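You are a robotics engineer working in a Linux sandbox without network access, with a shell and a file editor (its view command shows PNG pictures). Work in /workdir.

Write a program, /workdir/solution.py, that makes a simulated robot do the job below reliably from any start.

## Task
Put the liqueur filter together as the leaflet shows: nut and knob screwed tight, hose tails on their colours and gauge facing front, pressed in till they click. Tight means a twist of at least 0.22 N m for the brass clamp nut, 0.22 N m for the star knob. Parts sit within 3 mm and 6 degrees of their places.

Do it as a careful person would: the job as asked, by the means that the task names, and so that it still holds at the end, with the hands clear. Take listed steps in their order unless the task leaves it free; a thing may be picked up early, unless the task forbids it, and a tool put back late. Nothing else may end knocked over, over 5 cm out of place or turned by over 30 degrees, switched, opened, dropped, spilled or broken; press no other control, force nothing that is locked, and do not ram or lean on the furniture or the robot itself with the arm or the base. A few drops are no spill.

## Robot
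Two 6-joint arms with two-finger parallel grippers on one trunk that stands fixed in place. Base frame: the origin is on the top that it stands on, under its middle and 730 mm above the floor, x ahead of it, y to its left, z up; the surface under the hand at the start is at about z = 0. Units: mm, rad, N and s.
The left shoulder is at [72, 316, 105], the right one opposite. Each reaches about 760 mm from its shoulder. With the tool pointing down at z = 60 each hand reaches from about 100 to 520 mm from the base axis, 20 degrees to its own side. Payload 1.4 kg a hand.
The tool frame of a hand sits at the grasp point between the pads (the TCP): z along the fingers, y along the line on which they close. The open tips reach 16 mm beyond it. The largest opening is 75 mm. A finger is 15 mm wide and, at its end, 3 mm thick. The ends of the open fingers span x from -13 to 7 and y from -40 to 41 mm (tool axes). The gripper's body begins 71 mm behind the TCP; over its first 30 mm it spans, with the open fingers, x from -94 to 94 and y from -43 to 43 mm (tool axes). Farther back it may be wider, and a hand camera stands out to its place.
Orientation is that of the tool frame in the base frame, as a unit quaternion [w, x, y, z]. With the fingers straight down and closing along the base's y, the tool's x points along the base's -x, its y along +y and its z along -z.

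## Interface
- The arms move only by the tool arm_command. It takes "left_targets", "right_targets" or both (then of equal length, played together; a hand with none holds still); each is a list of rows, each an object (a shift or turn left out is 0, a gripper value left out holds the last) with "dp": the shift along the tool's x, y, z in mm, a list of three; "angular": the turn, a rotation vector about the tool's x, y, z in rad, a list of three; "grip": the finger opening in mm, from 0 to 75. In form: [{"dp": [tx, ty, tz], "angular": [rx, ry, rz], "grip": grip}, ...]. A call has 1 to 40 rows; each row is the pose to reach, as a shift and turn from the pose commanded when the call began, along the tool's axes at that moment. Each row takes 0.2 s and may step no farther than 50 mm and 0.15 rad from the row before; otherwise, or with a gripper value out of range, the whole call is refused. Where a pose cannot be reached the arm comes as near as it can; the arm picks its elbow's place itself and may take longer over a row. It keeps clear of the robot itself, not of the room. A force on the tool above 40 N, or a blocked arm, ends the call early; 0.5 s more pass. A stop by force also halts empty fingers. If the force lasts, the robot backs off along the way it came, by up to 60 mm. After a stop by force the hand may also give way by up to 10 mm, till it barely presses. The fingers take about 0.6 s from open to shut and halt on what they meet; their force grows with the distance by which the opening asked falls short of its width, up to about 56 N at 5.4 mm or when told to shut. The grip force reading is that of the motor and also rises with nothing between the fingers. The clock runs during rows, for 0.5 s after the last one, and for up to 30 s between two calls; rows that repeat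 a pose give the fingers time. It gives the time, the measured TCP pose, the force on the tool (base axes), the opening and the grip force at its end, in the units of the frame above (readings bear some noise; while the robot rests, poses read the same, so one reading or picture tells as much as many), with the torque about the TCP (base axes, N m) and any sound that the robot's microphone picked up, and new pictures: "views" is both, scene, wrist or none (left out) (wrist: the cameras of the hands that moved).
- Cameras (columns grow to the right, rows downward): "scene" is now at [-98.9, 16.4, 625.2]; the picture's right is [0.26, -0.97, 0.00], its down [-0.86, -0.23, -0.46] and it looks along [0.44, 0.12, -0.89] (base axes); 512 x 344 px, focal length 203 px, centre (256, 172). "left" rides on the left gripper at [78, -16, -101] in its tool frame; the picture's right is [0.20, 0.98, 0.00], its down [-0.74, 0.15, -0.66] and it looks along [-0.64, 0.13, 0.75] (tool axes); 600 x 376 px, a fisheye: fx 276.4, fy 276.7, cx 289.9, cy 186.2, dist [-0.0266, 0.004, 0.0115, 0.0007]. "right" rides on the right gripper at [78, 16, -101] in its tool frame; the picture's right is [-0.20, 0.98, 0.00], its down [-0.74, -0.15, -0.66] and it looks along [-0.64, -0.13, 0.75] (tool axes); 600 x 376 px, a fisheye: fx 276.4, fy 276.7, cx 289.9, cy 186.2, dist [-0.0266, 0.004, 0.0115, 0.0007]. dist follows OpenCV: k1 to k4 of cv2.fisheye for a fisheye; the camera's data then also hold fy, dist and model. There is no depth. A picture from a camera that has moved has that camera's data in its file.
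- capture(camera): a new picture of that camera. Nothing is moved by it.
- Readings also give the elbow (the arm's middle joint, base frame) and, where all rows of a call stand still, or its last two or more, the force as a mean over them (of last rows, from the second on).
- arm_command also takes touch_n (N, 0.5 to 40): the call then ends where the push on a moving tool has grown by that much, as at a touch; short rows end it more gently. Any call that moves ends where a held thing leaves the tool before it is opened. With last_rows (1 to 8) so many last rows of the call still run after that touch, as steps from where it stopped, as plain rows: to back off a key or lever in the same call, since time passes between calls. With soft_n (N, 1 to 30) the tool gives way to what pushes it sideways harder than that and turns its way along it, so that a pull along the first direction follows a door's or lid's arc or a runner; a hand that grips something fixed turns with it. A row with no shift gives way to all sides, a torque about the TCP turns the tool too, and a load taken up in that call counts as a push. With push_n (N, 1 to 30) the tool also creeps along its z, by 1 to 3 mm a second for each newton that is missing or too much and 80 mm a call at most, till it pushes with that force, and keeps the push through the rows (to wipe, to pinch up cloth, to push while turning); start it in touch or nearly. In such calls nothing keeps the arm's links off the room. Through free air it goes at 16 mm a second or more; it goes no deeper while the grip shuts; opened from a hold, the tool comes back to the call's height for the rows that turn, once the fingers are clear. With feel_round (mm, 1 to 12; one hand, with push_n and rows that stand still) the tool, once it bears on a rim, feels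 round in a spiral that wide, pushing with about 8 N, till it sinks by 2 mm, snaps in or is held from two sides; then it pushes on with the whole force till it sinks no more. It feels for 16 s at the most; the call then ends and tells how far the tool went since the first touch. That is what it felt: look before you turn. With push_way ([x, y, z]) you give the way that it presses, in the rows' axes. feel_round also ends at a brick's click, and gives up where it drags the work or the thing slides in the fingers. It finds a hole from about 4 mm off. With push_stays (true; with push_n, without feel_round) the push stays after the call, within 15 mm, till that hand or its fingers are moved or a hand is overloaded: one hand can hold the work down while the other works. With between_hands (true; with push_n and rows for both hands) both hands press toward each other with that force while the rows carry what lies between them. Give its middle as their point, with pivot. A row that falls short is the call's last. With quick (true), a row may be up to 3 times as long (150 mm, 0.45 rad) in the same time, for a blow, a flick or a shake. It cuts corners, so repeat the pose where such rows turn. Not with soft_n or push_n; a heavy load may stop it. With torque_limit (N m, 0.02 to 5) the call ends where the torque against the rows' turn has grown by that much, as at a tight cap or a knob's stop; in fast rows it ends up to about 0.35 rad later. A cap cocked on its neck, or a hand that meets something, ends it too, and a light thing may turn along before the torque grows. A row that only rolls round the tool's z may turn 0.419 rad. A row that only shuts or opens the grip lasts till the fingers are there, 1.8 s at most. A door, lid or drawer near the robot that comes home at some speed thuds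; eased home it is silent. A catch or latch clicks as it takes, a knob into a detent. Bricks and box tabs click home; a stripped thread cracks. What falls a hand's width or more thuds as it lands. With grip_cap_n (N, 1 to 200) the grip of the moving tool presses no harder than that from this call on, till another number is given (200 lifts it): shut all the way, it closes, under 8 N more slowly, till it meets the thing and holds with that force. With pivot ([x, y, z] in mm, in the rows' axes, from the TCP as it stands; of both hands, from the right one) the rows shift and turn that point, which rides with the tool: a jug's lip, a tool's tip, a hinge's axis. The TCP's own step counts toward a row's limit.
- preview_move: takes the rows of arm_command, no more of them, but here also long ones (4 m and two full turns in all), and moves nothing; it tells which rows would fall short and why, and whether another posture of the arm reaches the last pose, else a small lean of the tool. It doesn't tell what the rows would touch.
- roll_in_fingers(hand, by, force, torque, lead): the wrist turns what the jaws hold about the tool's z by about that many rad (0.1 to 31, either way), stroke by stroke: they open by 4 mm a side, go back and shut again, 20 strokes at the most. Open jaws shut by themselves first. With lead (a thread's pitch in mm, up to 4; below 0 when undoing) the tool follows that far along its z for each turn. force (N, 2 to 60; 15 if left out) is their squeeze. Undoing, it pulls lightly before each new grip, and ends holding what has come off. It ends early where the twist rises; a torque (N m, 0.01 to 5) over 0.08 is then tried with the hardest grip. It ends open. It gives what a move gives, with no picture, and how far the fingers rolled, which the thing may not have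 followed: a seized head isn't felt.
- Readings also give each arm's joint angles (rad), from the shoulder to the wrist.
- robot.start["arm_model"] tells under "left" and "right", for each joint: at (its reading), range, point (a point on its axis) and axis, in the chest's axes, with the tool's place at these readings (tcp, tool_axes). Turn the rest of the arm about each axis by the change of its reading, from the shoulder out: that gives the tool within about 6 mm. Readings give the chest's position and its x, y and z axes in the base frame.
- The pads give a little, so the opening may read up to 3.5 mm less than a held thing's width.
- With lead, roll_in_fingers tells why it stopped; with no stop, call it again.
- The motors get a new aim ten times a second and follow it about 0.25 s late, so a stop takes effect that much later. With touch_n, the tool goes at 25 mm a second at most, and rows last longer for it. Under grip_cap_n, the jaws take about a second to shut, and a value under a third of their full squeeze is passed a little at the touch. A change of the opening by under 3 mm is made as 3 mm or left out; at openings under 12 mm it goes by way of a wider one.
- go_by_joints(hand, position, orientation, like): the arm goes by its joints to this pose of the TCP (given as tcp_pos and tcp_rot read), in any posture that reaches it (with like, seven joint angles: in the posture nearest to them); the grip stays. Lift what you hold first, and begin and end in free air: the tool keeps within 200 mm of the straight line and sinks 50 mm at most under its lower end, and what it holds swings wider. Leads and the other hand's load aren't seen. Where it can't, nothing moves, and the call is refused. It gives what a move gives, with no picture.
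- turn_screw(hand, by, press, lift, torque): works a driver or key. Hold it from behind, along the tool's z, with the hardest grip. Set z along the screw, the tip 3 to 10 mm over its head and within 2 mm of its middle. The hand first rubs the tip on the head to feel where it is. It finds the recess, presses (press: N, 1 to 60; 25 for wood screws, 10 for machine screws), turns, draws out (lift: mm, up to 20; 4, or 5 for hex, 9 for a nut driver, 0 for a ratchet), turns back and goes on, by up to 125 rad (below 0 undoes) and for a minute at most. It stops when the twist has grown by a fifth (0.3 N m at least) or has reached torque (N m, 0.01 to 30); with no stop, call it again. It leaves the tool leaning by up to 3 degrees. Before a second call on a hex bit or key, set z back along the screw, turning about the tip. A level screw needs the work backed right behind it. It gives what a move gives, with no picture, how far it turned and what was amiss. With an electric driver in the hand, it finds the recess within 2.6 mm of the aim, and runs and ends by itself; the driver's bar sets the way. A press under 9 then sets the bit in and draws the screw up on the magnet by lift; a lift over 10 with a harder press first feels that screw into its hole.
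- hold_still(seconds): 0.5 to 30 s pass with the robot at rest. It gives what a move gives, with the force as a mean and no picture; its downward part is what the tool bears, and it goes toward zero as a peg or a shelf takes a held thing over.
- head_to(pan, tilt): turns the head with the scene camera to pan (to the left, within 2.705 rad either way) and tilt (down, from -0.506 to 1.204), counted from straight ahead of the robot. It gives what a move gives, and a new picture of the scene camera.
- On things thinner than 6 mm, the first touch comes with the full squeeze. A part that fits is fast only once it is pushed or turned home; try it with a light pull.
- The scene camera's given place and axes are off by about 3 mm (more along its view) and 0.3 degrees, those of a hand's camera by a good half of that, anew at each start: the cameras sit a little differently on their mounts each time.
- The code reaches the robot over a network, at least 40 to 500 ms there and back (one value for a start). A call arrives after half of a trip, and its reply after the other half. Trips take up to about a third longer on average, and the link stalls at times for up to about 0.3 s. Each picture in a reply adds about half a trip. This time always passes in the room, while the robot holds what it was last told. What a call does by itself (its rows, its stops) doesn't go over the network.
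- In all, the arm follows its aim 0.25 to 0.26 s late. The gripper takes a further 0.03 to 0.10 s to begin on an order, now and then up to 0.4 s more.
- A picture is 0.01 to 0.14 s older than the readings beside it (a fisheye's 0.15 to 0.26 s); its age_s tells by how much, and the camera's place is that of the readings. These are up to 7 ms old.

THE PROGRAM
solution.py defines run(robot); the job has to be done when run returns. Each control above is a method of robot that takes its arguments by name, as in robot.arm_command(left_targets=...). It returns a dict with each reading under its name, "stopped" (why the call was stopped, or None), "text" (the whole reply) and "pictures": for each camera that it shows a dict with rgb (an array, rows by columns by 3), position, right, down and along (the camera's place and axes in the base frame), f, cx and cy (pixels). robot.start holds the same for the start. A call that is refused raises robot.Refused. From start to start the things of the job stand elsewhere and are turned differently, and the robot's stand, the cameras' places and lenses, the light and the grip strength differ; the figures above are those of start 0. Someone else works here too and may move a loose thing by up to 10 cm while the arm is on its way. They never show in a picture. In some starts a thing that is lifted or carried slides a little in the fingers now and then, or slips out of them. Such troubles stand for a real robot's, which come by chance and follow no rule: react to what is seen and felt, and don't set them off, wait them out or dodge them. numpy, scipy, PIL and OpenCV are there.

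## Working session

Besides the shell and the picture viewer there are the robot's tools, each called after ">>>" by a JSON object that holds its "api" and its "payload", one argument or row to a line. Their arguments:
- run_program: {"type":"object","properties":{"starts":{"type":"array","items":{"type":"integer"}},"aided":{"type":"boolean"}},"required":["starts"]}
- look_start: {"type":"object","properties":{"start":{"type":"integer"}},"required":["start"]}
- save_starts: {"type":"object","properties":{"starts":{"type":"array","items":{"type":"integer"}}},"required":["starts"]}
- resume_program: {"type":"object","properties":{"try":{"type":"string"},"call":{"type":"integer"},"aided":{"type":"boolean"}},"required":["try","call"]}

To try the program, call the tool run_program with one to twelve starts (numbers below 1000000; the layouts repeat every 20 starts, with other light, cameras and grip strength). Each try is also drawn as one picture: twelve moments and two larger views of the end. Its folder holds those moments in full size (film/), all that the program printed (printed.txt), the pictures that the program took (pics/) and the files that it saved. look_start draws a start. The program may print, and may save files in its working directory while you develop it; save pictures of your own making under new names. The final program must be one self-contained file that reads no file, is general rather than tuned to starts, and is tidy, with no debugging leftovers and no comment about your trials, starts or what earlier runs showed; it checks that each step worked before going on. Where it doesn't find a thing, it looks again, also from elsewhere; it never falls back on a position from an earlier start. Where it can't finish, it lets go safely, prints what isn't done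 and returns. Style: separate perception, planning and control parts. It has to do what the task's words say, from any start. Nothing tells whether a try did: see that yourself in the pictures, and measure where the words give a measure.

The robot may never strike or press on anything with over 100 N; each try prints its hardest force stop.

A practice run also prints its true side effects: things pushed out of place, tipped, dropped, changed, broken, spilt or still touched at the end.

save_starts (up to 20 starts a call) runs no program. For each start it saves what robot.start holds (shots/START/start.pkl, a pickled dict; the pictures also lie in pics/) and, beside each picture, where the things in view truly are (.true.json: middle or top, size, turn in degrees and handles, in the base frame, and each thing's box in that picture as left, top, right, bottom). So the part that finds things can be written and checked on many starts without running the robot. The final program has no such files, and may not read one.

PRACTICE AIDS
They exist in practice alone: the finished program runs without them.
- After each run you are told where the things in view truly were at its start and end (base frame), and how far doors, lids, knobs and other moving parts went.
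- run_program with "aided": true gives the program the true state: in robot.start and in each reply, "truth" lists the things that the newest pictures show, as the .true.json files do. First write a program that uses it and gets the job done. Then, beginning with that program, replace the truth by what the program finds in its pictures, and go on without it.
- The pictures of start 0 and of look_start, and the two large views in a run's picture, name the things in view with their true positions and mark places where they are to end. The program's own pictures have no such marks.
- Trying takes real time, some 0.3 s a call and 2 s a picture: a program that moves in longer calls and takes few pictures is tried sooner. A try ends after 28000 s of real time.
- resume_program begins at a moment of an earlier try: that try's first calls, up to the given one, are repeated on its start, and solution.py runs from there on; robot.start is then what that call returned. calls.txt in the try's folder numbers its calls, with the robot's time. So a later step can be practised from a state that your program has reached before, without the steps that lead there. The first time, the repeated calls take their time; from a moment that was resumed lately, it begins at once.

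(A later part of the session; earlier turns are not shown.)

```bash
cd /workdir; tail -c +29001 src/c_vision.py; cat devrun.py stub.sh build.py
```

```text
e.R), spread(10, 0.2, 0.1, 8), (4, 3, 2, 2)) for pose in starts]
    best = max(fits, key=lambda fit: fit.support, default=None)
    return best if best and best.support > 0.55 else None


def camera_mount(hand, given, views):
    """The camera's true place on the gripper, from the outline of the open fingers."""
    fingers = Shape().add(hand_shape(hand, 75).points, hand_shape(hand, 75).tangents)
    steps = []
    for view in views:
        bare = View(view.picture, given)
        _, start = bare.slide(fingers, Pose(), 8, 1)
        steps.append(bare.fit(fingers, start, spread(5, 5, 0.15, 0.15), prior=Pose()).pose.minus(Pose()))
    return Pose().stepped(np.median(steps, axis=0)).inv @ given


def landmarks(views):
    """For each disc, pad or seal that several views show, its sight rays in those views' tool frames."""
    groups = []
    for view, kind in product(views, (DISC, PAD, SEAL)):
        for fit in find_parts(view, kind, []):
            middle = fit.pose(kind.shape.ball[0])
            group = next((rays for other, place, rays in groups if other is kind and norm(place - middle) < 30), None)
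            if group is None:
                groups.append((kind, middle, []))
                group = groups[-1][2]
            if fit.share > 0.8 and fit.score > 0.7:
                group.append((view, unit(middle - view.pose.p) @ view.tool.R))
    return [rays for _, _, rays in groups if len(rays) > 1]


def ray_misses(eyes, rays):
    """The angles by which rays pass the point that is nearest to them all."""
    across = np.eye(3) - rays[:, :, None] * rays[:, None]
    sights = np.linalg.solve(across.sum(0), np.einsum("ijk,ik->j", across, eyes)) - eyes
    return np.cross(rays, unit(sights))


def arm_errors(arms, sightings, base, marks=()):
    """Each arm's joint offsets and shift with which all sightings of the base and of landmarks agree.

    The wrist joints may be off by several degrees, but in front of the shoulder the tool's
    position reads nearly right, which ties the shift to the offsets.
    """
    weights = []
    for view, seen in sightings:
        lever = np.eye(6)
        lever[:3, 3:] = np.cross(np.eye(3), seen.pose.p - view.tool.p).T
        covariance = 6 * seen.covariance + lever @ np.diag(spread(0.9, 1.1, 0.22, 0.22) ** 2) @ lever.T
        weights.append(np.linalg.inv(np.linalg.cholesky(covariance)))
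    homes = [Pose(arm.model.foot + vec(336, 0, 122), DOWN) for arm in arms]
    postures = [arm.model.solve(home) for arm, home in zip(arms, homes)]
    views = {view for view, _ in sightings} | {view for mark in marks for view, _ in mark}
    sigma = np.r_[4, 4, 0.35, np.tile([0.005, 0.006, 0.007, 0.05, 0.05, 0.05, 2, 2, 2], len(arms))]

    def unpack(x):
        errors = {}
        for arm, home, q, own in zip(arms, homes, postures, x[3:].reshape(-1, 9)):
            errors[arm] = own[:6], own[6:] + home.p - arm.model.pose(q + own[:6] * [0, 0, 0, 1, 1, 1]).p
        return errors, Pose(base.p + vec(x[0], x[1], 0), spin(UP, x[2]) @ base.R)

    def misfit(x):
        errors, standing = unpack(x)
        tools = {view: view.arm.model.pose(view.angles + errors[view.arm][0]).shifted(errors[view.arm][1]) for view in views}
        misses = [weight @ (tools[view] @ view.tool.inv @ seen.pose).minus(standing)
                  for (view, seen), weight in zip(sightings, weights)]
        for mark in marks:
            eyes, rays = zip(*((tools[view](view.arm.mount.p), tools[view].R @ ray) for view, ray in mark))
            misses += list(ray_misses(np.array(eyes), np.array(rays)) / 0.005)
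        return np.concatenate([x / sigma] + [miss / (1 + miss @ miss / 16) ** 0.35 for miss in misses])

    return unpack(least_squares(misfit, np.zeros(len(sigma)), x_scale=sigma).x)
"""Development wrapper: notes, kept pictures, checkpoints, truth comparisons."""
import sys,builtins,pickle,time,traceback,os; sys.path.insert(0,"/workdir/src"); sys.path.insert(0,"/workdir")
import numpy as np,cv2
np.set_printoptions(precision=1,suppress=True,linewidth=200)
LOG=[]; KEPT=[]; CLOCK=[None]; TRUTH={}; STOP=[None]
def note(*a):
    t=CLOCK[0].readings['t'] if CLOCK[0] else 0
    LOG.append('%5.0f '%t+' '.join('%.2f'%x if isinstance(x,float) else str(x) for x in a).replace('array','').replace('np.float64',''))
def keep(v,items=(),tag=''):
    P=dict(v.picture); P['rgb']=cv2.imencode('.png',P['rgb'])[1]
    KEPT.append((len(LOG),tag,P,(v.pose.p,v.pose.R),[v.project(p(v.visible_edges(s,p)[0])) for s,p in items],
                 dict(tool=v.tool,angles=v.angles,items=[(SHN.get(id(s)),p) for s,p in items],blockers=[(SHN.get(id(s),HANDW.get(id(s))),p) for s,p in v.blockers],truth=TRUTH.get('last'))))
    if LOG: LOG[-1]+=' #%d'%(len(KEPT)-1)
builtins.TB=traceback.format_exc; builtins.note=note; builtins.keep=keep; builtins.DEG=np.array([1,1,1,57.3,57.3,57.3])
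from g_job import *
import c_vision,e_control,b_models
NAMES={'bowl seal':SEAL,'drain disc':DISC,'filter pad':PAD,'brass clamp nut':NUT,'star knob':KNOB,'filter bowl':BOWL,'blue hose tail':BLUE,'yellow hose tail':YELLOW,'pressure gauge':GAUGE}
RN={v:k for k,v in NAMES.items()}
SHN={id(k.shape):k.name for k in KINDS}; SHN.update({id(BASE):'base',id(NECK):'neck'}); HANDW={}
_hs=e_control.hand_shape
def hs(h,w):
    s=_hs(h,w); HANDW[id(s)]=(h,w); return s
e_control.hand_shape=hs
def shape_of(n): return hs(*n) if isinstance(n,tuple) else {'base':BASE,'neck':NECK,**{k.name:k.shape for k in KINDS}}[n]
def kept_view(K):
    P=dict(K[2]); P['rgb']=cv2.imdecode(P['rgb'],1); X=K[5]
    return View(P,Pose(*K[3]),[(shape_of(n),p) for n,p in X['blockers']],X['tool'])
TRACE=[]; _call=Link.call
def traced(self,name,**k):
    r=_call(self,name,**k); h=k.get('hand') or ('left' if 'left_targets' in k else 'right' if 'right_targets' in k else None)
    if r.get('truth') and r.get('pictures'):
        TRUTH['last']=r['truth']
        for x in r['truth']:
            if x['name']=='filter base': TRUTH['base']=x
    if h:
        odd={a:b for a,b in r.items() if not a.startswith(('left_','right_','chest','head')) and 'allow a turn' not in a and a not in('t','text','pictures','truth','stopped')}
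        TRACE.append('%d %.1f %s %s n%d %s -> p%s w%.1f g%.0f F%s T%s %s %s'%(len(TRACE),r['t'],name[:4],h[0],len(k.get(h+'_targets',[])),{a:b for a,b in k.items() if 'targets' not in a and a not in('hand','like','position','orientation','views')} or '',np.array(r[h+'_tcp_pos']),r[h+'_grip_width'],r[h+'_grip_force'],np.array(r[h+'_ft_force']),r[h+'_wrist_torque'],r['stopped'] or '',odd or ''))
        if r['stopped'] and 'torque_limit' not in k: note('STOPPED',r['stopped'][:150])
        if r.get('heard'): note('HEARD',r['heard'])
    else: TRACE.append('%d %s'%(len(TRACE),name))
    return r
Link.call=traced
def true_of(kind,near):
    xs=[x for x in TRUTH.get('last',[]) if x['name']==RN[kind]]
    return min(xs,key=lambda x:norm(vec(*x['centre'])-near),default=None)
def tell(tag,kind,middle,ref=None):
    x=true_of(kind,middle)
    if x and 'base' in TRUTH:
        b=TRUTH['base']; B=Pose(flat(b['centre']),spin(UP,b['yaw'])); c=vec(*x['centre'])
        note('   TRUE',tag,kind.name,(c-middle) if ref is None else B.inv(c)-ref*[1,1,0],'tilt',x.get('tilt'),'yaw',round(wrap(x['yaw']-b['yaw'])),x.get('foot_top_z'))
_lu=Job.line_up
def lu(self,arm,seat,*a,**k):
    r=_lu(self,arm,seat,*a,**k); tell('lined',arm.load.kind,arm.pose(arm.load.middle),seat.p); return r
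Job.line_up=lu
_lg=Job.let_go
def lg(self,arm,pose,mounted):
    part=arm.load; r=_lg(self,arm,pose,mounted); tell('let go',part.kind,part.middle,self.world.base.inv(pose.p) if mounted else None); return r
Job.let_go=lg
def checkpoint(job,name):
    pk=lambda p:p and (p.kind.name,p.pose,p.mounted); w=job.world
    st={k:v for k,v in job.link.start.items() if k not in('truth','pictures')}; st['pictures']={h:{k:v for k,v in p.items() if k!='rgb'} for h,p in job.link.start['pictures'].items()}
    CKS[name]=pickle.dumps((st,{k:v for k,v in job.link.readings.items() if k not in('truth','pictures')},[{k:(pk(v) if k=='load' else v) for k,v in vars(a).items() if k not in('link','other')} for a in job.arms],
        dict(base=w.base,parts=[pk(p) for p in w.parts],boards=[(s is BOWL_BOARD,p) for s,p in w.boards],earlier=job.earlier and (job.earlier.picture,job.earlier.outlines))))
CKS={}
def restore(robot,path,index):
    st,rd,A,W=pickle.loads(pickle.load(open(path+'/cks.pkl','rb'))[index]); up=lambda p:p and Part([k for k in KINDS if k.name==p[0]][0],p[1],p[2])
    class R: start=st
    job=Job(R); job.link.readings.update(rd)
    if robot: job.link.robot=robot; job.link.readings.update(robot.start)
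    for a,d in zip(job.arms,A): vars(a).update(d); a.load=up(a.load)
    w=job.world; w.base=W['base']; w.parts=[up(p) for p in W['parts']]; w.add_boards([(BOWL_BOARD if b else DISC_BOARD,p) for b,p in W['boards']])
    if W.get('earlier'): P,o=W['earlier']; job.earlier=View(P,camera_pose(P)); job.earlier.outlines=o
    return job
def ghost(job):
    w=job.world
    for k,z in ((BOWL,BOWL_SEAT),(KNOB,KNOB_SEAT)): w.parts.append(Part(k,w.base@Pose(UP*z),True))
def main(robot,path=None,first=0,last=99,skip=()):
    job=restore(robot,path,first) if path else Job(robot); CLOCK[0]=job.link; t0=time.process_time(); said=builtins.print; builtins.print=lambda *a,**k:None; out='done'
    try:
        if not path: job.raise_arms()
        for i,(name,action) in enumerate(job.steps()):
            if i in skip:
                if i==14: ghost(job)
            elif first<=i<=last:
                checkpoint(job,i); note('STEP',i,name,'t=%.1f'%job.link.readings['t'])
                if not job.attempt(name,action):
                    out='FAILED '+name
                    if i<15: break
        checkpoint(job,last+1); note('END','t=%.1f'%job.link.readings['t'])
        if last==99: job.finish()
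    except Exception: note('CRASH',traceback.format_exc()); out='CRASH'
    builtins.print=said
    open('trace.txt','w').write('\n'.join(TRACE)+'\n'); open('log.txt','w').write('\n'.join(LOG)+'\n'); pickle.dump(CKS,open('cks.pkl','wb')); pickle.dump(KEPT,open('kept.pkl','wb')); print(out,'cpu %.0f'%(time.process_time()-t0))
def drops(robot,names,seed=0):
    job=Job(robot); CLOCK[0]=job.link; said=builtins.print; builtins.print=lambda *a,**k:None; res=[]
    rng=np.random.default_rng(int(abs(robot.start['left_tcp_pos'][0])*100)+seed); w=job.world
    try:
        job.raise_arms(); job.TRIES=4
        for i,(name,action) in enumerate(job.steps()[:2]): note('STEP',i,name); job.attempt(name,action)
        for i,n in enumerate(names.split()):
            kind=globals()[n]; goal={BOWL:rod_goal(BOWL_SEAT,4),KNOB:rod_goal(KNOB_SEAT,THREAD_TRAVEL,70),NUT:rod_goal(NUT_SEAT+10,6),SEAL:rod_goal(DECK,32)}.get(kind) or (port_goal(kind) if kind in FITTINGS else rod_goal(SLEEVE_TOP-7,0))
            got=[]; checkpoint(job,2+i); note('STEP',2+i,n,'t=%.1f'%job.link.readings['t'])
            if not job.attempt('fetch '+n,lambda:got.append(job.fetch(kind,goal))): res.append(n+':nofetch'); continue
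            arm,way=got[0]; u=rng.uniform(.3,.85); top=(w.base@way.seat).shifted(UP*goal.entry)@arm.load.pose.inv; start=arm.pose.p
            job.park(arm.other); mid=Pose(flat(start+(top.p-start)*u)+UP*(start[2]+(max(top.p[2],170)-start[2])*min(1,u+.3)),top.R)
            q=arm.joints(mid,0)
            if q is None or Space(w,arm).gap(q,arm.width,arm.load)<10: q=raised(arm,arm.joints(top,-.02),top.p[2]+12)
            try: job.travel(arm,q,picture=False)
            except Trouble as e: note('travel',e)
            if arm.load:
                q2=arm.q+[0,0,0,rng.uniform(-.45,.1),rng.uniform(-.2,.2),0]; arm.follow([np.clip(q2,arm.chain.low+.1,arm.chain.high-.1)],25)
                q3=arm.q+[.07*np.sign(cross(arm.pose.p-arm.chain.foot,top.p-arm.pose.p)[2]),0,0,0,0,0]; arm.follow([q3],20,grip=opened(arm.held_width))
            job.link.call('hold_still',seconds=1.5); job.recover(Trouble('dropped'))
            for x in TRUTH['last']:
                if x['name']==RN[kind] and all(norm(p.middle-vec(*x['centre']))>12 for p in w.parts): note('   TRUE fell',n,x['centre'],'tilt',x.get('tilt'))
            others=w.loose(kind); held=[]
            def again():
                if kind in job.last_seen or job.missing(kind)>0: job.search(kind,job.last_seen.pop(kind,None))
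                mine=[p for p in w.loose(kind) if p not in others]
                if not mine and not any(a.load for a in job.arms): raise Trouble('not found')
                was=w.loose; w.loose=lambda k:[p for p in was(k) if p not in others]
                try: held.append(job.fetch(kind,goal))
                finally: del w.loose
            ok=job.attempt('again '+n,again); res.append(n+(':ok' if ok else ':FAIL'))
            if ok:
                arm=held[0][0]; tell('held',kind,arm.pose(arm.load.middle)); job.attempt('down '+n,lambda:arm.load and job.put_down(arm,*job.refuges(arm)))
            else:
                job.finish()
        job.finish(); note('END','t=%.1f'%job.link.readings['t'])
    except Exception: note('CRASH',traceback.format_exc())
    builtins.print=said
    open('trace.txt','w').write('\n'.join(TRACE)+'\n'); open('log.txt','w').write('\n'.join(LOG)+'\n'); pickle.dump(CKS,open('cks.pkl','wb')); pickle.dump(KEPT,open('kept.pkl','wb')); print(' '.join(res))
#!/bin/bash
# stub.sh "args of devrun.main after robot"
printf 'import sys; sys.path.insert(0,"/workdir")\nimport devrun\ndef run(robot): devrun.main(robot%s)\n' "${1:+, $1}" > /workdir/solution.py; cat /workdir/solution.py
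"""Joins src/*.py into one file without the development notes."""
import ast,re,sys,glob
HEAD='''"""Puts the liqueur filter together as its leaflet shows.

Geometry and models describe the robot and the parts. Perception fits those models to the cameras'
pictures. Planning chooses grasps and free ways. Control moves the soft arms. The job goes through
the leaflet's steps, checks each one and tries again where it did not work.
"""
'''
def strip(src):
    tree=ast.parse(src); drop=set()
    def dev(n):
        if isinstance(n,ast.Expr) and isinstance(n.value,ast.Call) and getattr(n.value.func,'id','') in('note','keep'): return True
        return isinstance(n,(ast.For,ast.If)) and not n.orelse and all(dev(m) for m in n.body)
    for n in ast.walk(tree):
        if dev(n) or isinstance(n,ast.ImportFrom) and n.names[0].name=='*': drop|=set(range(n.lineno,n.end_lineno+1))
    return '\n'.join(l for i,l in enumerate(src.split('\n'),1) if i not in drop).strip('\n')
out=HEAD+'\n\n\n'.join(strip(open(f).read()) for f in sorted(glob.glob('/workdir/src/[a-g]_*.py')))+'\n'
assert not re.search(r'\b(note|keep)\(|\bDEG\b',out); compile(out,'solution.py','exec')
open(sys.argv[1] if len(sys.argv)>1 else '/workdir/solution.py','w').write(out); print(len(out.split('\n')),'lines')
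```

```bash
cd /workdir; head -c 17000 src/d_planning.py
```

```text
from c_vision import *
# ======================================================================================
# Planning
# ======================================================================================


class Trouble(Exception):
    """A step did not work out as planned."""


class NoWay(Trouble):
    """An arm cannot get to a place."""


class Lost(Trouble):
    """A part has to be looked for anew, first near a place."""

    def __init__(self, message, kind, place):
        super().__init__(message)
        self.kind, self.place = kind, place


class World:
    """What is known of the table: the base, the parts that are not in a hand, the boards and their fixtures."""

    def __init__(self):
        self.base, self.parts, self.boards, self.fixtures = None, [], [], list(PLATES)
        self.wall, self.doubts = -430.0, []

    def things(self, without=None):
        things = [(part.kind.shape, part.pose) for part in self.parts if part is not without]
        return things + ([(BASE, self.base)] if self.base else [])

    def loose(self, kind):
        return [part for part in self.parts if part.kind is kind and not part.mounted]

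    def mounted(self, kind):
        return [part for part in self.parts if part.kind is kind and part.mounted]

    def on_rod(self, pose):
        return norm(flat(pose.p - self.base.p)) < 15 and pose.p[2] < ROD_TOP + 5

    def lose(self, part, why):
        """Forgets a part whose pose is in doubt. Gives the trouble that tells of it."""
        self.parts.remove(part)
        return Lost(f"{why} the {part.kind.name}", part.kind, part.middle)

    def add_boards(self, boards):
        self.boards, self.fixtures = boards, list(PLATES)
        for shape, pose in boards:
            self.wall = min(self.wall, pose.p[1] - 255)
            if shape is BOWL_BOARD:
                self.fixtures += [(fixture, pose @ place) for fixture, place in BOARD_FIXTURES]

    def move_base(self, pose):
        """Takes note that the base, and all that is mounted on it, stands at a pose."""
        pose = Pose(flat(pose.p), spin(UP, pose.yaw))
        for part in self.parts:
            if part.mounted:
                part.pose = pose @ self.base.inv @ part.pose
        self.base = pose

    def grounded(self, part):
        """A part's pose, lifted if it was seen lower than what it lies on."""
        points = part.pose(part.kind.shape.hull)
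        return part.pose.shifted(UP * max((self.floor(points) - points[:, 2]).max(), 0))

    def on_bare_table(self, part):
        """Whether no board and no other thing is near enough for a part to lean on it."""
        points = part.pose(part.kind.shape.hull)
        others = self.things(part) + self.fixtures
        return not self.floor(points, 10).any() and all(shape.gap(at.inv(points)) > 6 for shape, at in others)

    def assembly(self):
        """The base's shape with the mounted parts as solids that hide some of it."""
        shape = copy(BASE)
        shape.solids = BASE.solids + [Solid((self.base.inv @ part.pose)(solid.points))
                                      for part in self.parts if part.mounted for solid in part.kind.shape.solids]
        return shape

    def floor(self, points, margin=3.0):
        """The height of the table or the board under each point."""
        heights = np.zeros(len(points))
        for shape, pose in self.boards:
            heights[shape.distance(pose.inv(points * [1, 1, 0] + UP * 4)) < margin] = BOARD_TOP
        return heights


def hand_turn(azimuth, pitch):
    """The tool's axes with level jaws and the fingers leaning toward the azimuth by the pitch."""
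    return spin(UP, azimuth) @ spin(EY, -pitch) @ DOWN


def radial_pose(arm, azimuth, reach, height, pitch, roll=0):
    return Pose(arm.chain.foot + spin(UP, azimuth) @ vec(reach, 0, height), hand_turn(azimuth, pitch) @ spin(UP, roll))


def straight(arm, start, goal, spare=-0.02):
    """Joint waypoints for a straight move, or None if a part of it is out of reach."""
    step = goal.minus(start)
    count = int(max(norm(step[:3]) / 12, norm(step[3:]) / 0.06)) + 1
    path = [arm.chain.solve(start.stepped(step * (i + 1) / count)) for i in range(count)]
    return None if any(q is None or arm.room(q) < spare for q in path) else path


def raised(arm, q, height):
    """The posture lifted to a height; the fingers lean outward where the wrist can bend no further."""
    pose = arm.chain.pose(q)
    if pose.p[2] >= height:
        return q
    for inward in range(0, 200, 20):
        place = pose.p + UP * (height - pose.p[2]) - unit(flat(pose.p) - arm.chain.foot) * inward
        lifted = arm.chain.solve(Pose(place, pose.R))
        if lifted is not None:
            return np.clip(lifted, arm.chain.low + arm.offset + 0.03, arm.chain.high + arm.offset - 0.03)
    return q


def beads(a, b, radius, count):
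    """A row of spheres (x, y, z, radius) that stands for a link."""
    return np.c_[np.linspace(a, b, count), np.full(count, radius)]


def link_spheres(tool, joints):
    """Spheres for an arm's stand and upper arm, and for the rest of it."""
    foot = joints[0] * [1, 1, 0]
    lower = [beads(foot + (-5, -62, 58), foot + (-5, 62, 58), 42, 3), beads(foot + UP * 104, joints[1], 48, 2),
             beads(joints[1], joints[2], 36, 7)]
    upper = [beads(joints[2], joints[3], 36, 7), beads(tool((-55, 0, -240)), tool((-44, 0, -80)), 58, 4),
             beads(tool((75, 0, -110)), tool((0, 0, -25)), 40, 3)]
    return np.vstack(lower), np.vstack(upper)


def arm_outlines(arm):
    """Sets of points that cover an arm in a picture."""
    globe, (tool, joints, _) = unit(corners(*[(-1, 0, 1)] * 3)), arm.chain.frames(arm.q)
    links = [sphere[:3] + 1.1 * sphere[3] * globe for sphere in np.vstack(link_spheres(tool, joints))[3:]]
    return links + [tool(1.15 * hand_body(arm.hand, 75).hull)]


HEAD_POST = np.vstack([beads(vec(0, 0, 0), vec(0, 0, 20), 50, 2), beads(vec(0, 0, 40), vec(-90, 0, 640), 32, 16)])


class Space:
    """Tells how much room one arm has, with its load, among the things and the rest of the robot.

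    The slack, from 0 to 1, gives up the safety margins. Plans are made without it and carried out with it.
    """

    FREE, TRAVEL_HEIGHT, BACK, ARMS_APART, OFF_OWN_STAND = 18.0, 55.0, 470.0, 40.0, 14.0
    REAR = {"left": -190.0, "right": -70.0}
    SCATTER = vec(0.25, 0.25, 0.3, 0.4, 0.4, 0.5)

    def __init__(self, world, arm, without=None, other_parked=False, slack=0.0):
        self.world, self.arm, self.slack = world, arm, slack
        self.margin, self.floor_margin = 2.5 - 4 * slack, 0.6 - 2 * slack
        other = arm.other.chain.frames(arm.other.parking if other_parked else arm.other.q)
        things = world.things(without) + world.fixtures
        self.points = np.vstack([pose(shape.skin) for shape, pose in things])
        self.tree = cKDTree(self.points)
        self.spheres = np.vstack([HEAD_POST, np.vstack(link_spheres(*other[:2])) + (0, 0, 0, self.ARMS_APART)])
        self.back = max([self.BACK] + [part.pose.p[0] + 45 for part in world.parts])

    def joints(self, tool):
        """The posture for a pose, if the fingers point downward and close about level and the elbow is bent."""
        if tool.axis[2] < 0.1 * self.slack - 0.4 and abs(tool.R[2, 1]) < 0.3 + 0.1 * self.slack:
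            q = self.arm.joints(tool, 0.04 - 0.04 * self.slack)
            return q if q is not None and q[2] > 0.72 - 0.17 * self.slack else None

    def self_gap(self, q, width, load=None):
        """The least clearance from the rest of the robot, from the room's walls and from its door."""
        tool, joints, _ = self.arm.chain.frames(q)
        body = hand_body(self.arm.hand, round(width))
        (lower, upper), bulk = link_spheres(tool, joints), tool(body.bulk)
        spheres = np.vstack([self.spheres, lower[:-2] + (0, 0, 0, self.OFF_OWN_STAND)])
        links, hull = np.vstack([lower[5:], upper[:7]]), tool(body.hull)
        apart = np.linalg.norm(links[:, None, :3] - self.spheres[:, :3], axis=-1) - self.spheres[:, 3] - links[:, 3:]
        gaps = [body.distance(tool.inv(spheres[:, :3])) - spheres[:, 3], apart,
                links[:, 1] - links[:, 3] - self.world.wall, hull[:, 1] - self.world.wall,
                hull[:, 0] - self.REAR[self.arm.hand], self.back + 0.5 * hull[:, 2] - hull[:, 0],
                bulk[:, 2] - 4 - 1.8 * self.world.floor(bulk)]
        if load:
            gaps.append(load.kind.shape.distance((tool @ load.pose).inv(spheres[:, :3])) - spheres[:, 3])
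        return min(gap.min() for gap in gaps)

    def gap(self, q, width, load=None):
        """The least clearance in a posture, up to 30 mm."""
        tool = self.arm.chain.pose(q)
        near = self.points[self.tree.query_ball_point(tool((-10, 0, -70)), 165, return_sorted=False)]
        gap = min(self.self_gap(q, width, load), hand_body(self.arm.hand, round(width)).gap(tool.inv(near)))
        if load:
            held, shape = tool @ load.pose, load.kind.shape
            near = self.points[self.tree.query_ball_point(held(shape.ball[0]), shape.ball[1] + 30)]
            gap = min(gap, shape.gap(held.inv(near)))
        return gap

    def over_floor(self, tool, width):
        """How far the fingers are above the table or the board."""
        soles = tool(hand_body(self.arm.hand, round(width)).soles)
        return (soles[:, 2] - self.world.floor(soles, 5 - 3 * self.slack)).min()

    def lowest(self, q, width, load):
        tool = self.arm.chain.pose(q)
        points = tool(hand_body(self.arm.hand, round(width)).hull)
        points = np.vstack([points, (tool @ load.pose)(load.kind.shape.hull)]) if load else points
        return tool.p, points[:, 2].min()

    def stations(self, q, width, load):
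        """Postures through which the arm may get away from one, or get to it."""
        arm, pose = self.arm, self.arm.chain.pose(q)
        stations = [raised(arm, q, height) for height in (90, 140, 190, 240, 300) if height > pose.p[2] + 15]
        if self.gap(q, width, load) < self.FREE + 5:
            side = unit(flat(pose.R[:, 0]))
            ways = (-pose.axis * 50, UP * 30, UP * 60, side * 45 + UP * 8, -side * 45 + UP * 8)
            exits = [e for e in (arm.joints(pose.shifted(way)) for way in ways) if e is not None]
            stations += exits + [raised(arm, e, 230) for e in exits]
        azimuth = heading(pose.p - arm.chain.foot)
        tucks = [arm.joints(radial_pose(arm, azimuth, *rest)) for rest in ((250, 215, 22), (270, 310, 48))]
        return stations + [tuck for tuck in tucks if tuck is not None]

    def way_out(self, width, distance):
        """Joint waypoints by which the open hand best leaves what it has let go."""
        arm, pose, options = self.arm, self.arm.pose, []
        for i, way in enumerate((-pose.axis, unit(UP - pose.axis), UP, unit(flat(-pose.axis) + UP * 0.4))):
            path = straight(arm, pose, pose.shifted(way * distance))
            if path:
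                options.append((min(4, *(self.gap(q, width) for q in path)) - 0.2 * i, path))
        path = np.linspace(arm.q, raised(arm, arm.q, pose.p[2] + distance), 6)[1:]
        options.append((min(4, *(self.gap(q, width) for q in path)) - 1, path))
        return max(options, key=lambda option: option[0])[1]

    def route(self, start, goal, width, load=None):
        """The postures between which the arm gets safely to the goal by turning its joints evenly."""
        nodes = np.array([start, goal] + self.stations(start, width, load) + self.stations(goal, width, load))
        ends = [(self.gap(q, width, load), *self.lowest(q, width, load)) for q in (start, goal)]

        def clear(q):
            place, low = self.lowest(q, width, load)
            need = min([self.FREE] + [gap - 1.5 + 0.25 * max(norm(place - p) - 40, 0) for gap, p, _ in ends])
            level = min([self.TRAVEL_HEIGHT] + [z - 2 + norm(flat(place - p)) * 0.7 for _, p, z in ends])
            return low >= level and self.gap(q, width, load) >= need

        @lru_cache(maxsize=None)
        def passable(a, b):
            postures = np.linspace(nodes[a], nodes[b], int(lengths[a, b] / 14) + 3)
            return all(map(clear, postures[np.argsort(np.arange(len(postures)) * 0.618 % 1)[::-1]]))

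        random = np.random.default_rng(0)
        for extra in (0, 25, 50):
            samples = nodes[random.integers(len(nodes), size=8 * extra)] + random.normal(size=(8 * extra, 6)) * self.SCATTER
            free = (q for q in samples if self.arm.room(q) > 0.03 and clear(q))
            nodes = np.vstack([nodes, *islice(free, extra)])
            lengths = np.linalg.norm((nodes[:, None] - nodes) * [350, 300, 300, 220, 170, 110], axis=-1)
            order = shortest_way(lengths + 25, passable)
            if order:
                return nodes[order]
        raise NoWay("there is no free way for the arm")


def shortest_way(costs, passable):
    """The cheapest way from node 0 to node 1, or None. A leg is only checked once it lies on the way."""
    for _ in range(250):
        total, before = dijkstra(costs, indices=1, return_predecessors=True)
        if not np.isfinite(total[0]):
            return None
        order = [0]
        while order[-1] != 1:
            order.append(before[order[-1]])
        blocked = next((leg for leg in zip(order, order[1:]) if not passable(*leg)), None)
        if blocked is None:
            return order
        costs[blocked] = costs[blocked[::-1]] = np.inf


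def parking(world, arm):
    """A posture that keeps the arm high and out of the other one's way."""
    postures = [arm.joints(radial_pose(arm, arm.side * azimuth, 230, 205, 19)) for azimuth in (45, 25, 0)]
    return next((q for q in postures if Space(world, arm).self_gap(q, 75) > 20), postures[-1])


def shortfall(value, enough):
    return max(0.0, 1 - value / enough) ** 2


def posture_cost(arm, q):
    """Favours postures away from the joints' ends, with a well bent elbow and with little roll."""
    return 2 * shortfall(arm.room(q), 0.15) + 3 * shortfall(q[2] - 0.5, 0.7) + 0.12 * (q[5] ** 2 + 2 * (q[4] - np.pi / 2) ** 2)


@dataclass(eq=False)
class Grasp:
    """The tool's pose in a part's frame, and the part's pose in the tool frame once it is held.

    Grasps of one family differ only by a turn about the part's axis that leaves it looking the same.
    A blind grasp keeps the base out of the camera's sight, so it only serves to set a fallen part upright.
    """

    tool: Pose
    held: Pose
    width: float
    opening: float
    family: tuple
    cost: float
    blind: bool


@lru_cache(maxsize=None)
def grasps(kind):
    """All the ways to take a part between the pads."""

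    def make(point, azimuth, pitch, width, opening, cost, askew=0):
        own = azimuth % (360 if kind is GAUGE else 60 if kind is KNOB else 15)
        R = hand_turn(own, pitch)
        tool = Pose(point - R @ PAD_POINT, R).turned(spin(EY, askew), UP * kind.middle)
        blind = abs(pitch) > 48 and kind not in FITTINGS
        return Grasp(Pose(R=spin(UP, azimuth - own)) @ tool, tool.inv, width, opening, (pitch, own, askew, *point),
                     cost + blind + min(abs(pitch) / 60, 1) ** 2, blind)

    around, pitches = range(0, 360, 15), (-40, -30, -20, -10, 0, 10, 20, 28, 35, 42, 48)
    steep = (-105, -90, -75, -62, -56, -52, -48, *pitches, 55, 59, 62, 75, 90, 105)
    if kind is GAUGE:
        rim = [make(UP * 34, az, p, 44.7, 64, 0.7 * (-55 < p < -15) + 0.3 * bool(askew), askew) for az in (90, 270)
               for p in steep for askew in ((0, -45, -25, 25, 45) if abs(p) > 50 else (0, -15, -8, 8, 15))]
        face = [make(UP * 34, az, p, 18, 40, 1) for az in (0, 180) for p in steep]
        return rim + face
    if kind is SEAL:
        return [make(vec(0, 37.6 * side, z), az, p, 7.7, 26, cost)
                for z, cost in ((7.5, 0), (6, 1)) for az in around for side in (1, -1) for p in pitches]
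    heights, width, opening = {DISC: ((8.5,), 57.6, 75), PAD: ((3, 6), 58, 75), NUT: ((9,), 36.9, 58),
                               KNOB: ((14, 19), 39.5, 60), BOWL: ((95,), 27, 52)}.get(kind, ((9.5,), 24, 44))
    barbs = [make(UP * 25, az, p, 11.5, 28, 1.5) for az in (0, 180) for p in steep if abs(p) > 50 and kind in FITTINGS]
    overturned = (-140, -125, 125, 140) * (kind is KNOB)
    return barbs + [make(UP * z, az, p, width, opening, 0.5 * i)
                    for i, z in enumerate(heights) for az in around for p in steep + overturned]


def centred(tool, pose, grasp):
    """The pose in the tool frame that a part takes once the closing pads have centred and squared it."""
    held = tool.inv @ pose @ grasp.tool @ grasp.held
    return Pose(held.p * [1, 0, 1] + grasp.held.p * EY, grasp.held.R)


@dataclass(eq=False)
class Goal:
    """Where a part is to go.

    The seats are the poses that will do, on the base or else on the table. The part comes straight
    down from the entry height, may be let go up to the drop height, and is turned by the twist or
```

```bash
cd /workdir; tail -c +17001 src/d_planning.py
```

```text
    pressed with the force. A faced part is held so that the camera sees its front or its back.
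    """

    seats: list
    entry: float
    drop: float = 0.0
    twist: float = 0.0
    force: float = 0.0
    on_base: bool = True
    faced: bool = False


@dataclass
class Placing:
    seat: Pose
    release: float
    cost: float


@dataclass
class Transfer:
    arm: object
    part: Part
    grasp: Grasp
    goal: Goal
    cost: float


def cheapest(options):
    return min((option for option in options if option), key=lambda option: option.cost, default=None)


def opened(width):
    """The opening at which a held part is let go."""
    return min(width + 12, 75)


def placing(space, held, width, goal):
    """The best way to bring a part, held at a pose in the tool frame, to its goal; or None."""
    arm, opening, options = space.arm, opened(width), []
    if goal.faced and abs(unit(held.inv(arm.mount.p) - UP * GAUGE.middle)[1]) < 0.35 - 0.1 * space.slack:
        return None
    for seat in goal.seats:
        at = space.world.base @ seat if goal.on_base else seat
        tool = at @ held.inv
        tools = [tool.shifted(UP * goal.entry), tool.shifted(UP * goal.drop)]
        tools += [tools[1].turned(spin(UP, -goal.twist), at.p)] * bool(goal.twist)
        postures = [space.joints(pose) for pose in tools]
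        if all(q is not None for q in postures):
            give = arm.give(postures[1], -UP * goal.force * (1 - 0.3 * space.slack))
            if not goal.force or arm.room(postures[1] + give) > 0 and space.self_gap(postures[1] + give, width) > 0:
                cost = max(posture_cost(arm, q) for q in postures) + (norm(give) / 0.21) ** 2
                options.append((cost, seat, tool, postures[0]))
    best = None
    for cost, seat, tool, above in sorted(options, key=lambda option: option[0]):
        if best and cost > best.cost:
            break
        release, least = None, space.gap(above, opening)
        for z in np.linspace(goal.drop, 0, int(goal.drop / 3) + 1):
            lowered = tool.shifted(UP * z)
            q = space.joints(lowered)
            gap = -99 if q is None or space.over_floor(lowered, opening) < space.floor_margin else space.gap(q, opening)
            if gap < space.margin:
                break
            release, least = z, min(least, gap) if release is None else least
        if release is not None and least > space.margin:
            best = cheapest([best, Placing(seat, release, cost + release / 25 + 3 * shortfall(least, 10))])
            if goal.drop and least > 6:
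                break
    return best


APPROACH = 62.0


class Planner:
    """Chooses the arm, the grasp and, if need be, a stop on the way for the next move of a part."""

    GOOD, STOP_COST = 5.0, 2.0

    def __init__(self, world, arms, shunned, slack=0.0):
        self.world, self.arms, self.shunned, self.slack = world, arms, shunned, slack
        self.spaces, self.placings, self.stands = {}, {}, {}

    def space(self, arm, without=None):
        if (arm, without) not in self.spaces:
            self.spaces[arm, without] = Space(self.world, arm, without, True, self.slack)
        return self.spaces[arm, without]

    def picks(self, arm, pose, choice):
        """The grasps with which an arm reaches a part at a pose, with their costs and postures."""
        space = self.space(arm)
        for grasp in choice:
            tool = pose @ grasp.tool
            shifts = (0 * UP, -tool.axis * APPROACH, UP * 25)
            postures = list(takewhile(lambda q: q is not None, (space.joints(tool.shifted(shift)) for shift in shifts)))
            if len(postures) == 3 and space.over_floor(tool, grasp.opening) > space.floor_margin:
                slant = min(abs(tool.R[2, 1]), abs(tool.R[2, 1] - grasp.tool.R[2, 1] * (pose.tilt < 10)))
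                cost = grasp.cost + max(posture_cost(arm, q) for q in postures) + 40 * slant ** 2
                cost += 2.5 * sum(other is arm and norm(tool.p - at.p) < 40 and norm(tool.minus(at)[3:]) < 0.4
                                  for other, at in self.shunned)
                yield cost + 0.02 * max(between(tool.axis, -UP) - 35, 0), grasp, postures

    def transfer(self, arm, part, goal, pose=None):
        """The cheapest way for an arm to take a part, where it is or at another pose, to a goal."""
        def key(grasp):
            return arm, goal, grasp.family

        choice = [grasp for grasp in grasps(part.kind)
                  if self.placings.get(key(grasp), True) and not (grasp.blind and goal.on_base)]
        picks = sorted(self.picks(arm, pose or self.world.grounded(part), choice), key=lambda pick: pick[0])
        space, best = self.space(arm, part if pose else None), None
        for cost, grasp, (low, high, _) in picks:
            if best and cost >= best.cost:
                break
            if key(grasp) not in self.placings:
                self.placings[key(grasp)] = placing(self.space(arm, part), grasp.held, grasp.width, goal)
            way = self.placings[key(grasp)]
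            if way and not (best and cost + way.cost >= best.cost):
                for opening in (grasp.opening, grasp.width + 9):
                    gap = min(space.gap(q, opening) for q in (low, (low + high) / 2, high))
                    if gap > space.margin:
                        total = cost + way.cost + 5 * shortfall(gap, 10) + (opening < grasp.opening)
                        best = cheapest([best, Transfer(arm, part, replace(grasp, opening=opening), goal, total)])
                    if gap > 4:
                        break
        return best

    def direct(self, part, goal, pose=None):
        return cheapest(self.transfer(arm, part, goal, pose) for arm in self.arms)

    def by_way_of(self, part, stops, pose=None):
        """The cheapest move of a part to one of some stops, each a goal with the cost of going on from it."""
        for stop, onward in stops:
            move = self.direct(part, stop, pose)
            if move:
                return replace(move, cost=move.cost + self.STOP_COST + onward)

    @staticmethod
    def ranked(goal, moves):
        """Groups a goal's seats, the best first, by the cost of the moves that go on from them."""
        options = sorted(((move.cost, seat) for move, seat in zip(moves, goal.seats) if move), key=lambda option: option[0])
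        counts = {sum(cost <= options[0][0] + more for cost, _ in options) for more in (0.7, 2, np.inf)} - {0}
        return [(replace(goal, seats=[seat for _, seat in options[:n]]), options[n - 1][0]) for n in sorted(counts)]

    def onward(self, part, goal, pose=None):
        """The cheapest move of a part to its goal or, for a fitting, into any free port for a better grasp."""
        best = self.direct(part, goal, pose)
        if part.kind in FITTINGS and not (best and best.cost < self.GOOD):
            if part not in self.stands:
                stand = stand_goal(self.world, part)
                direct = lru_cache(lambda *seat: self.direct(part, goal, self.world.base @ Pose(seat[:3], spin(UP, seat[3]))))
                moves = [direct(*seat.p, seat.yaw * (not part.kind.round)) for seat in stand.seats]
                self.stands[part] = self.ranked(stand, moves)
            best = cheapest([best, self.by_way_of(part, self.stands[part], pose)])
        return best

    def relay(self, part, goal):
        """A move of a part to a place on the table from where it can go on."""
        lies = part.kind.lies + (SIDEWAYS,) * (part.pose.tilt > 45 and max(part.kind.tilts, default=0) >= 90)
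        table = Goal(table_seats(self.world, self.arms, part, lies), 30, on_base=False)
        return self.by_way_of(part, self.ranked(table, [self.onward(part, goal, pose) for pose in table.seats]))

    def next_move(self, parts, goal):
        """The next move of one of some parts toward a goal, or None."""
        best = cheapest(self.onward(part, goal) for part in parts)
        if not best or best.cost > 2.5 * self.GOOD:
            best = cheapest([best, self.relay(best.part if best else parts[0], goal)])
        return best


def table_seats(world, arms, part, lies, spots=5):
    """Poses in which a part, turned in one of some ways, can be laid on free places of the bare table."""
    things = world.things(part) + world.fixtures + world.boards
    tree = cKDTree(np.vstack([pose(shape.skin) for shape, pose in things] + [circle(70), circle(30)])[:, :2])
    places = np.mgrid[110:440:10, -360:500:10].reshape(2, -1).T.astype(float)
    room = tree.query(places)[0] - np.linalg.norm(part.kind.shape.hull - part.kind.shape.ball[0], axis=1).mean()
    reaches = np.sort([np.linalg.norm(places - arm.chain.foot[:2], axis=1) for arm in arms], axis=0)
    costs = ((reaches[0] - 310) / 100) ** 2 + (np.maximum(reaches[-1] - 420, 0) / 200) ** 2 - np.minimum(room, 70) / 25
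    chosen = []
    for i in np.argsort(costs):
        if room[i] > 22 and len(chosen) < spots and all(norm(places[i] - other) > 70 for other in chosen):
            chosen.append(places[i])
    seats = []
    for place, yaw, lie in product(chosen, range(0, 360, 20), lies):
        R = spin(UP, yaw) @ lie
        middle = R @ part.kind.shape.ball[0]
        seats.append(Pose((*place - middle[:2], -(part.kind.shape.hull @ R[2]).min()), R))
    return seats


STACK = (DISC, PAD, DISC, PAD, DISC, PAD, DISC)
STACK_HEIGHTS = BOSS_TOP + np.r_[0, np.cumsum([10 if kind is DISC else 4 for kind in STACK])]
NUT_SEAT, BOWL_SEAT, KNOB_SEAT, THREAD_TRAVEL = STACK_HEIGHTS[-1], DECK + 5, DECK + 110, 8.0
LEDGES = {DISC: SLEEVE_TOP, PAD: SLEEVE_TOP, BOWL: ROD_TOP - 85}
YAWS = range(0, 360, 15)


def rod_goal(height, drop, twist=0.0):
    """The goal of a part that goes down over the rod."""
    return Goal(upright(height, YAWS), ROD_TOP + 9 - height, drop, twist)


def port_goal(kind):
    """The goal of a fitting. Only the gauge has a front."""
    seats = [Pose(PORTS[kind.name], spin(UP, yaw)) for yaw in YAWS]
    return Goal(seats if kind.round else seats[:1], 24, force=28, faced=not kind.round)


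def stand_goal(world, part):
    """The goal of a fitting that is only to be stood loosely in any free port."""
    others = [other.pose.p for other in world.parts if other is not part]
    ports = [port for port in PORTS.values() if all(norm(other - world.base(port)) > 25 for other in others)]
    return Goal([Pose(port, spin(UP, yaw)) for port in ports for yaw in YAWS], 24, 6)


@dataclass
class Strokes:
    """How a hand turns something about the upright through a point: the sweep of its azimuth in degrees."""

    arm: object
    point: np.ndarray
    depth: float
    pitch: float
    sweep: float = 0.0
    cost: float = 0.0

    def tool(self, angle, lift=0.0, lean=0.0):
        R = hand_turn(heading(self.point - self.arm.chain.foot) + angle, self.pitch + lean)
        return Pose(self.point + UP * lift - R[:, 2] * self.depth, R)

    @property
    def angle(self):
        return wrap(heading(self.arm.pose.R[:, 1]) - 90 - heading(self.point - self.arm.chain.foot))

    def arc(self, end, sink=0.0):
        """Joint waypoints from where the tool is to an angle."""
        stops = np.linspace((self.angle, 0), (end, -sink), int(abs(end - self.angle) / 5) + 2)[1:]
        path = [self.arm.joints(self.tool(angle, lift), -0.04) for angle, lift in stops]
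        if any(q is None for q in path):
            raise Trouble("a turn of the hand is out of reach")
        return path


def plan_strokes(world, arms, point, depth):
    """The strokes with the widest sweep and the least lean."""
    options = []
    for arm in arms:
        space = Space(world, arm, other_parked=True)
        for pitch in (0, 6, 12, 18, 24, 30):
            strokes = Strokes(arm, point, depth, pitch)
            for sweep in range(10, 91, 10):
                postures = [arm.joints(strokes.tool(angle), 0.03) for angle in (0, sweep, -sweep)]
                if any(q is None or space.self_gap(q, 58) < 8 for q in postures):
                    break
                strokes.sweep = sweep
                strokes.cost = 90 / sweep + pitch / 8 + posture_cost(arm, postures[0])
            options.append(strokes if strokes.sweep >= 20 else None)
    if not cheapest(options):
        raise Trouble("no hand can turn anything on the rod")
    return cheapest(options)


def footprint_gaps(base, points):
    """How far points are from the base's foot; negative under it."""
    beyond = np.abs(base.inv(points)[:, :2]) - (115, 65)
    return np.linalg.norm(np.maximum(beyond, 0), axis=1) + np.minimum(beyond.max(1), 0)


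def spot_cost(arms, base):
    """What speaks against assembling the filter with the base at a pose."""
    def outside(value, low, high):
        return max(low - value, value - high, 0) / 20

    near, far = sorted(norm(base.p - arm.chain.foot) for arm in arms)
    ports = [flat(base(port)) for port in PORTS.values()]
    reach = sum(min(outside(norm(port - arm.chain.foot), 210, 350) for arm in arms) ** 2 for port in ports) / 2
    cramped = sum(outside(norm(port), 120, np.inf) ** 2 for port in ports) * 3
    return outside(near, 245, 295) ** 2 + 0.03 * outside(far, 0, 420) ** 2 + reach + cramped


def pressable(world, arms, base):
    """Whether the hands could press in all the fittings if the filter stood at a pose."""
    ahead = copy(world)
    ahead.base = base
    ahead.parts = [Part(kind, base @ Pose(UP * height), True) for kind, height in ((BOWL, BOWL_SEAT), (KNOB, KNOB_SEAT))]
    spaces = [Space(ahead, arm, other_parked=True) for arm in arms]
    for kind in FITTINGS:
        choice = {grasp.family: grasp for grasp in grasps(kind) if grasp.cost < 0.6}.values()
        if not any(placing(space, grasp.held, grasp.width, port_goal(kind)) for grasp in choice for space in spaces):
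            return False
    return True


def base_shift(world, arms):
    """The base's next shift on a free way to the best spot, and how much better that spot is."""
    start = world.base
    parts = [part.pose(part.kind.shape.hull) for part in world.parts if not part.mounted]
    points = np.vstack(parts + [pose(shape.points) for shape, pose in world.boards + world.fixtures] + [circle(50)])
    least = np.minimum(footprint_gaps(start, points) - 4, 18)

    @lru_cache(maxsize=None)
    def clear(x, y):
        return (footprint_gaps(start.shifted((x, y, 0)), points) >= least).all()

    def passable(a, b):
        return all(clear(*np.round(point / 5) * 5) for point in np.linspace(a, b, int(norm(b - a) / 10) + 2))

    def cost(spot):
        return spot_cost(arms, spot) + sum(6 * shortfall(footprint_gaps(spot, part).min(), 55) for part in parts)

    shifts = np.mgrid[-280:60:10, -200:201:10].reshape(2, -1).T.astype(float)
    costs = vec(*[cost(start.shifted((*shift, 0))) + norm(shift) / 200 for shift in shifts])
    present = cost(start) + 20 * (not pressable(world, arms, start))
    for shift in shifts[np.argsort(costs)][:np.sum(costs < present)]:
        spot = start.shifted((*shift, 0))
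        bends = (shift, shift * [1, 0], shift * [0.7, 0], shift * [0, 1]) if clear(*shift) else ()
        bend = next((bend for bend in bends if passable(0 * shift, bend) and passable(bend, shift)), None)
        if bend is not None and pressable(world, arms, spot):
            return vec(*(bend if norm(bend) > 20 else shift), 0), present - cost(spot)
    return np.zeros(3), 0.0


def sleeve_hold(spot, R):
    """The tool's pose that has the base's sleeve deep between the pads."""
    return Pose(spot + UP * 84 - R @ vec(-4, 0, -6), R)


def haul_grip(world, arms, spot):
    """The arm and the tool's axes for sliding the base to a spot, with the pull along the pads."""
    options, way = [], unit(spot - world.base.p)
    for arm in arms:
        space = Space(world, arm, other_parked=True)
        for azimuth in range(-120, 121, 10):
            R = hand_turn(azimuth, 46)
            tools = [sleeve_hold(p, R) for p in (world.base.p, (world.base.p + spot) / 2, spot + way * 35)]
            postures = [arm.joints(tool, 0.2) for tool in (tools[0].shifted(-R[:, 2] * 80), *tools)]
            if all(q is not None for q in postures) and min(space.gap(q, 50) for q in postures[:2]) > 3:
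                cost = max(posture_cost(arm, q) for q in postures) + (R[:, 1] @ way) ** 2
                options.append((cost + 4 * shortfall(min(space.self_gap(q, 16) for q in postures), 25), arm, R))
    if not options:
        raise Trouble("the base is out of reach")
    return min(options, key=lambda option: option[0])[1:]
```

```bash
cd /workdir; ls runs/045_start220 runs/044_start211; cat lg.sh; grep -H "left the tool" runs/04[2-4]*/trace.txt | cut -c1-170 | head -30; cat show.py | head -30
```

```text
runs/044_start211:
calls.txt
cks.pkl
film.png
kept.pkl
log.txt
printed.txt
solution.py
trace.txt

runs/045_start220:
calls.txt
cks.pkl
film.png
log.txt
printed.txt
solution.py
trace.txt
#!/bin/bash
# lg.sh RUN : summary of troubles (repeats folded)
for d in /workdir/runs/$1_start*; do echo "== $(basename $d) $(tail -1 $d/printed.txt) $(grep END $d/log.txt)"; grep -E "TROUBLE|CRASH|STOPPED|Error" $d/log.txt | sed 's/; the commanded.*//; s/stopped in row//; s/TROUBLE //' | uniq -c -f1 | sed 's/^ *1  */ /; s/^ *\([0-9]\)  */ x\1 /' | cut -c1-${2:-130} | head -${3:-14}; done
runs/042_start104/trace.txt:35 130.0 arm_ l n9  -> p[213.2  40.7  61.7] w0.0 g46 F[ 0.6  0.1 -0.3] T[-0.02, -0.07, 0.02] stopped in row 9 (left hand): the held thing left
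runs/042_start105/trace.txt:156 498.3 arm_ r n6  -> p[421.  -85.9  41.3] w30.1 g0 F[-0.8 -0.9 -2.4] T[0.0, -0.06, 0.03] stopped in row 6 (right hand): the held thing left
runs/043_start203/trace.txt:83 314.3 arm_ l n37  -> p[296.2 155.  103. ] w41.9 g0 F[0.7 0.5 0.7] T[0.01, -0.01, -0.04] stopped in row 28 (left hand): the held thing left 
runs/043_start210/trace.txt:83 299.8 arm_ l n7  -> p[198.4  66.4 198. ] w40.1 g0 F[ 0.  -0.8  1.3] T[0.05, 0.07, 0.04] stopped in row 5 (left hand): the held thing left t
runs/044_start211/trace.txt:113 409.1 arm_ l n13  -> p[219.7   2.  228. ] w43.9 g0 F[0.3 0.2 1.8] T[-0.02, 0.03, 0.01] stopped in row 13 (left hand): the held thing left 
runs/044_start214/trace.txt:86 325.0 arm_ l n37  -> p[162.6 -20.4 121.6] w39.7 g0 F[-1.6 -0.6  1.3] T[0.02, 0.01, 0.01] stopped in row 13 (left hand): the held thing left
runs/044_start214/trace.txt:152 560.8 arm_ l n25  -> p[161.4 -18.5 120. ] w42.4 g0 F[1.1 0.4 0.1] T[-0.02, -0.01, 0.0] stopped in row 22 (left hand): the held thing left 
runs/044_start215/trace.txt:84 306.9 arm_ r n37  -> p[ 255.3 -142.3  101.4] w25.0 g0 F[-0.5 -0.1  0. ] T[0.01, 0.02, 0.03] stopped in row 18 (right hand): the held thing 
runs/044_start215/trace.txt:119 430.7 arm_ r n37  -> p[ 260.  -140.7  104.7] w52.8 g19 F[-2.5 -1.  -0.8] T[-0.06, -0.04, -0.04] stopped in row 7 (right hand): the held th
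runs/044_start217/trace.txt:349 1355.2 arm_ r n17  -> p[365.5 -51.1 197.2] w7.4 g0 F[1.2 1.6 0.7] T[0.07, -0.01, 0.01] stopped in row 8 (right hand): the held thing left 
"""show.py RUN pics [cols size crop]: sheet of kept pictures with overlays"""
import sys,glob,pickle,cv2,numpy as np; sys.path.insert(0,"/workdir/src")
from dev import sheet
def show(specs,cols=4,size=400,R=None,marks=True):
    ims=[]
    for spec in specs.split('+'):
        run,idx=spec.split(':'); d=sorted(glob.glob(f'/workdir/runs/{run.replace("s","_start")}'))[-1]; K=pickle.load(open(d+'/kept.pkl','rb'))
        for i in (range(len(K)) if idx=='all' else [j for a in idx.split(',') for j in (range(int(a.split('-')[0]),min(len(K),int(a.split('-')[-1])+1)))]):
            _,tag,P,_,U=K[i][:5]; rgb=cv2.imdecode(P['rgb'],1); A=np.vstack(U) if U and sum(map(len,U)) else None
            c=(A.min(0)+A.max(0))/2 if A is not None else np.array([290,200.]); r=R or (max(50,(A.max(0)-A.min(0)).max()*.8) if A is not None else 190)
            k=size/2/r; M=np.array([[k,0,size/2-k*c[0]],[0,k,size/2-k*c[1]]]); im=cv2.warpAffine(rgb,M,(size,size),flags=cv2.INTER_CUBIC)
            if A is not None and marks:
                for u in A[::2]*k+M[:,2]: cv2.circle(im,tuple((u*4).round().astype(int)),3,(255,0,255),-1,cv2.LINE_AA,2)
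            cv2.putText(im,f'{run}:{i} {tag}',(3,14),0,.45,(255,255,0),1,cv2.LINE_AA); ims.append(im)
    sheet(ims,min(cols,len(ims)),'/workdir/v/a.png')
if __name__=='__main__':
    a=sys.argv[1:]; show(a[0],*[int(x) for x in a[1:]])
```

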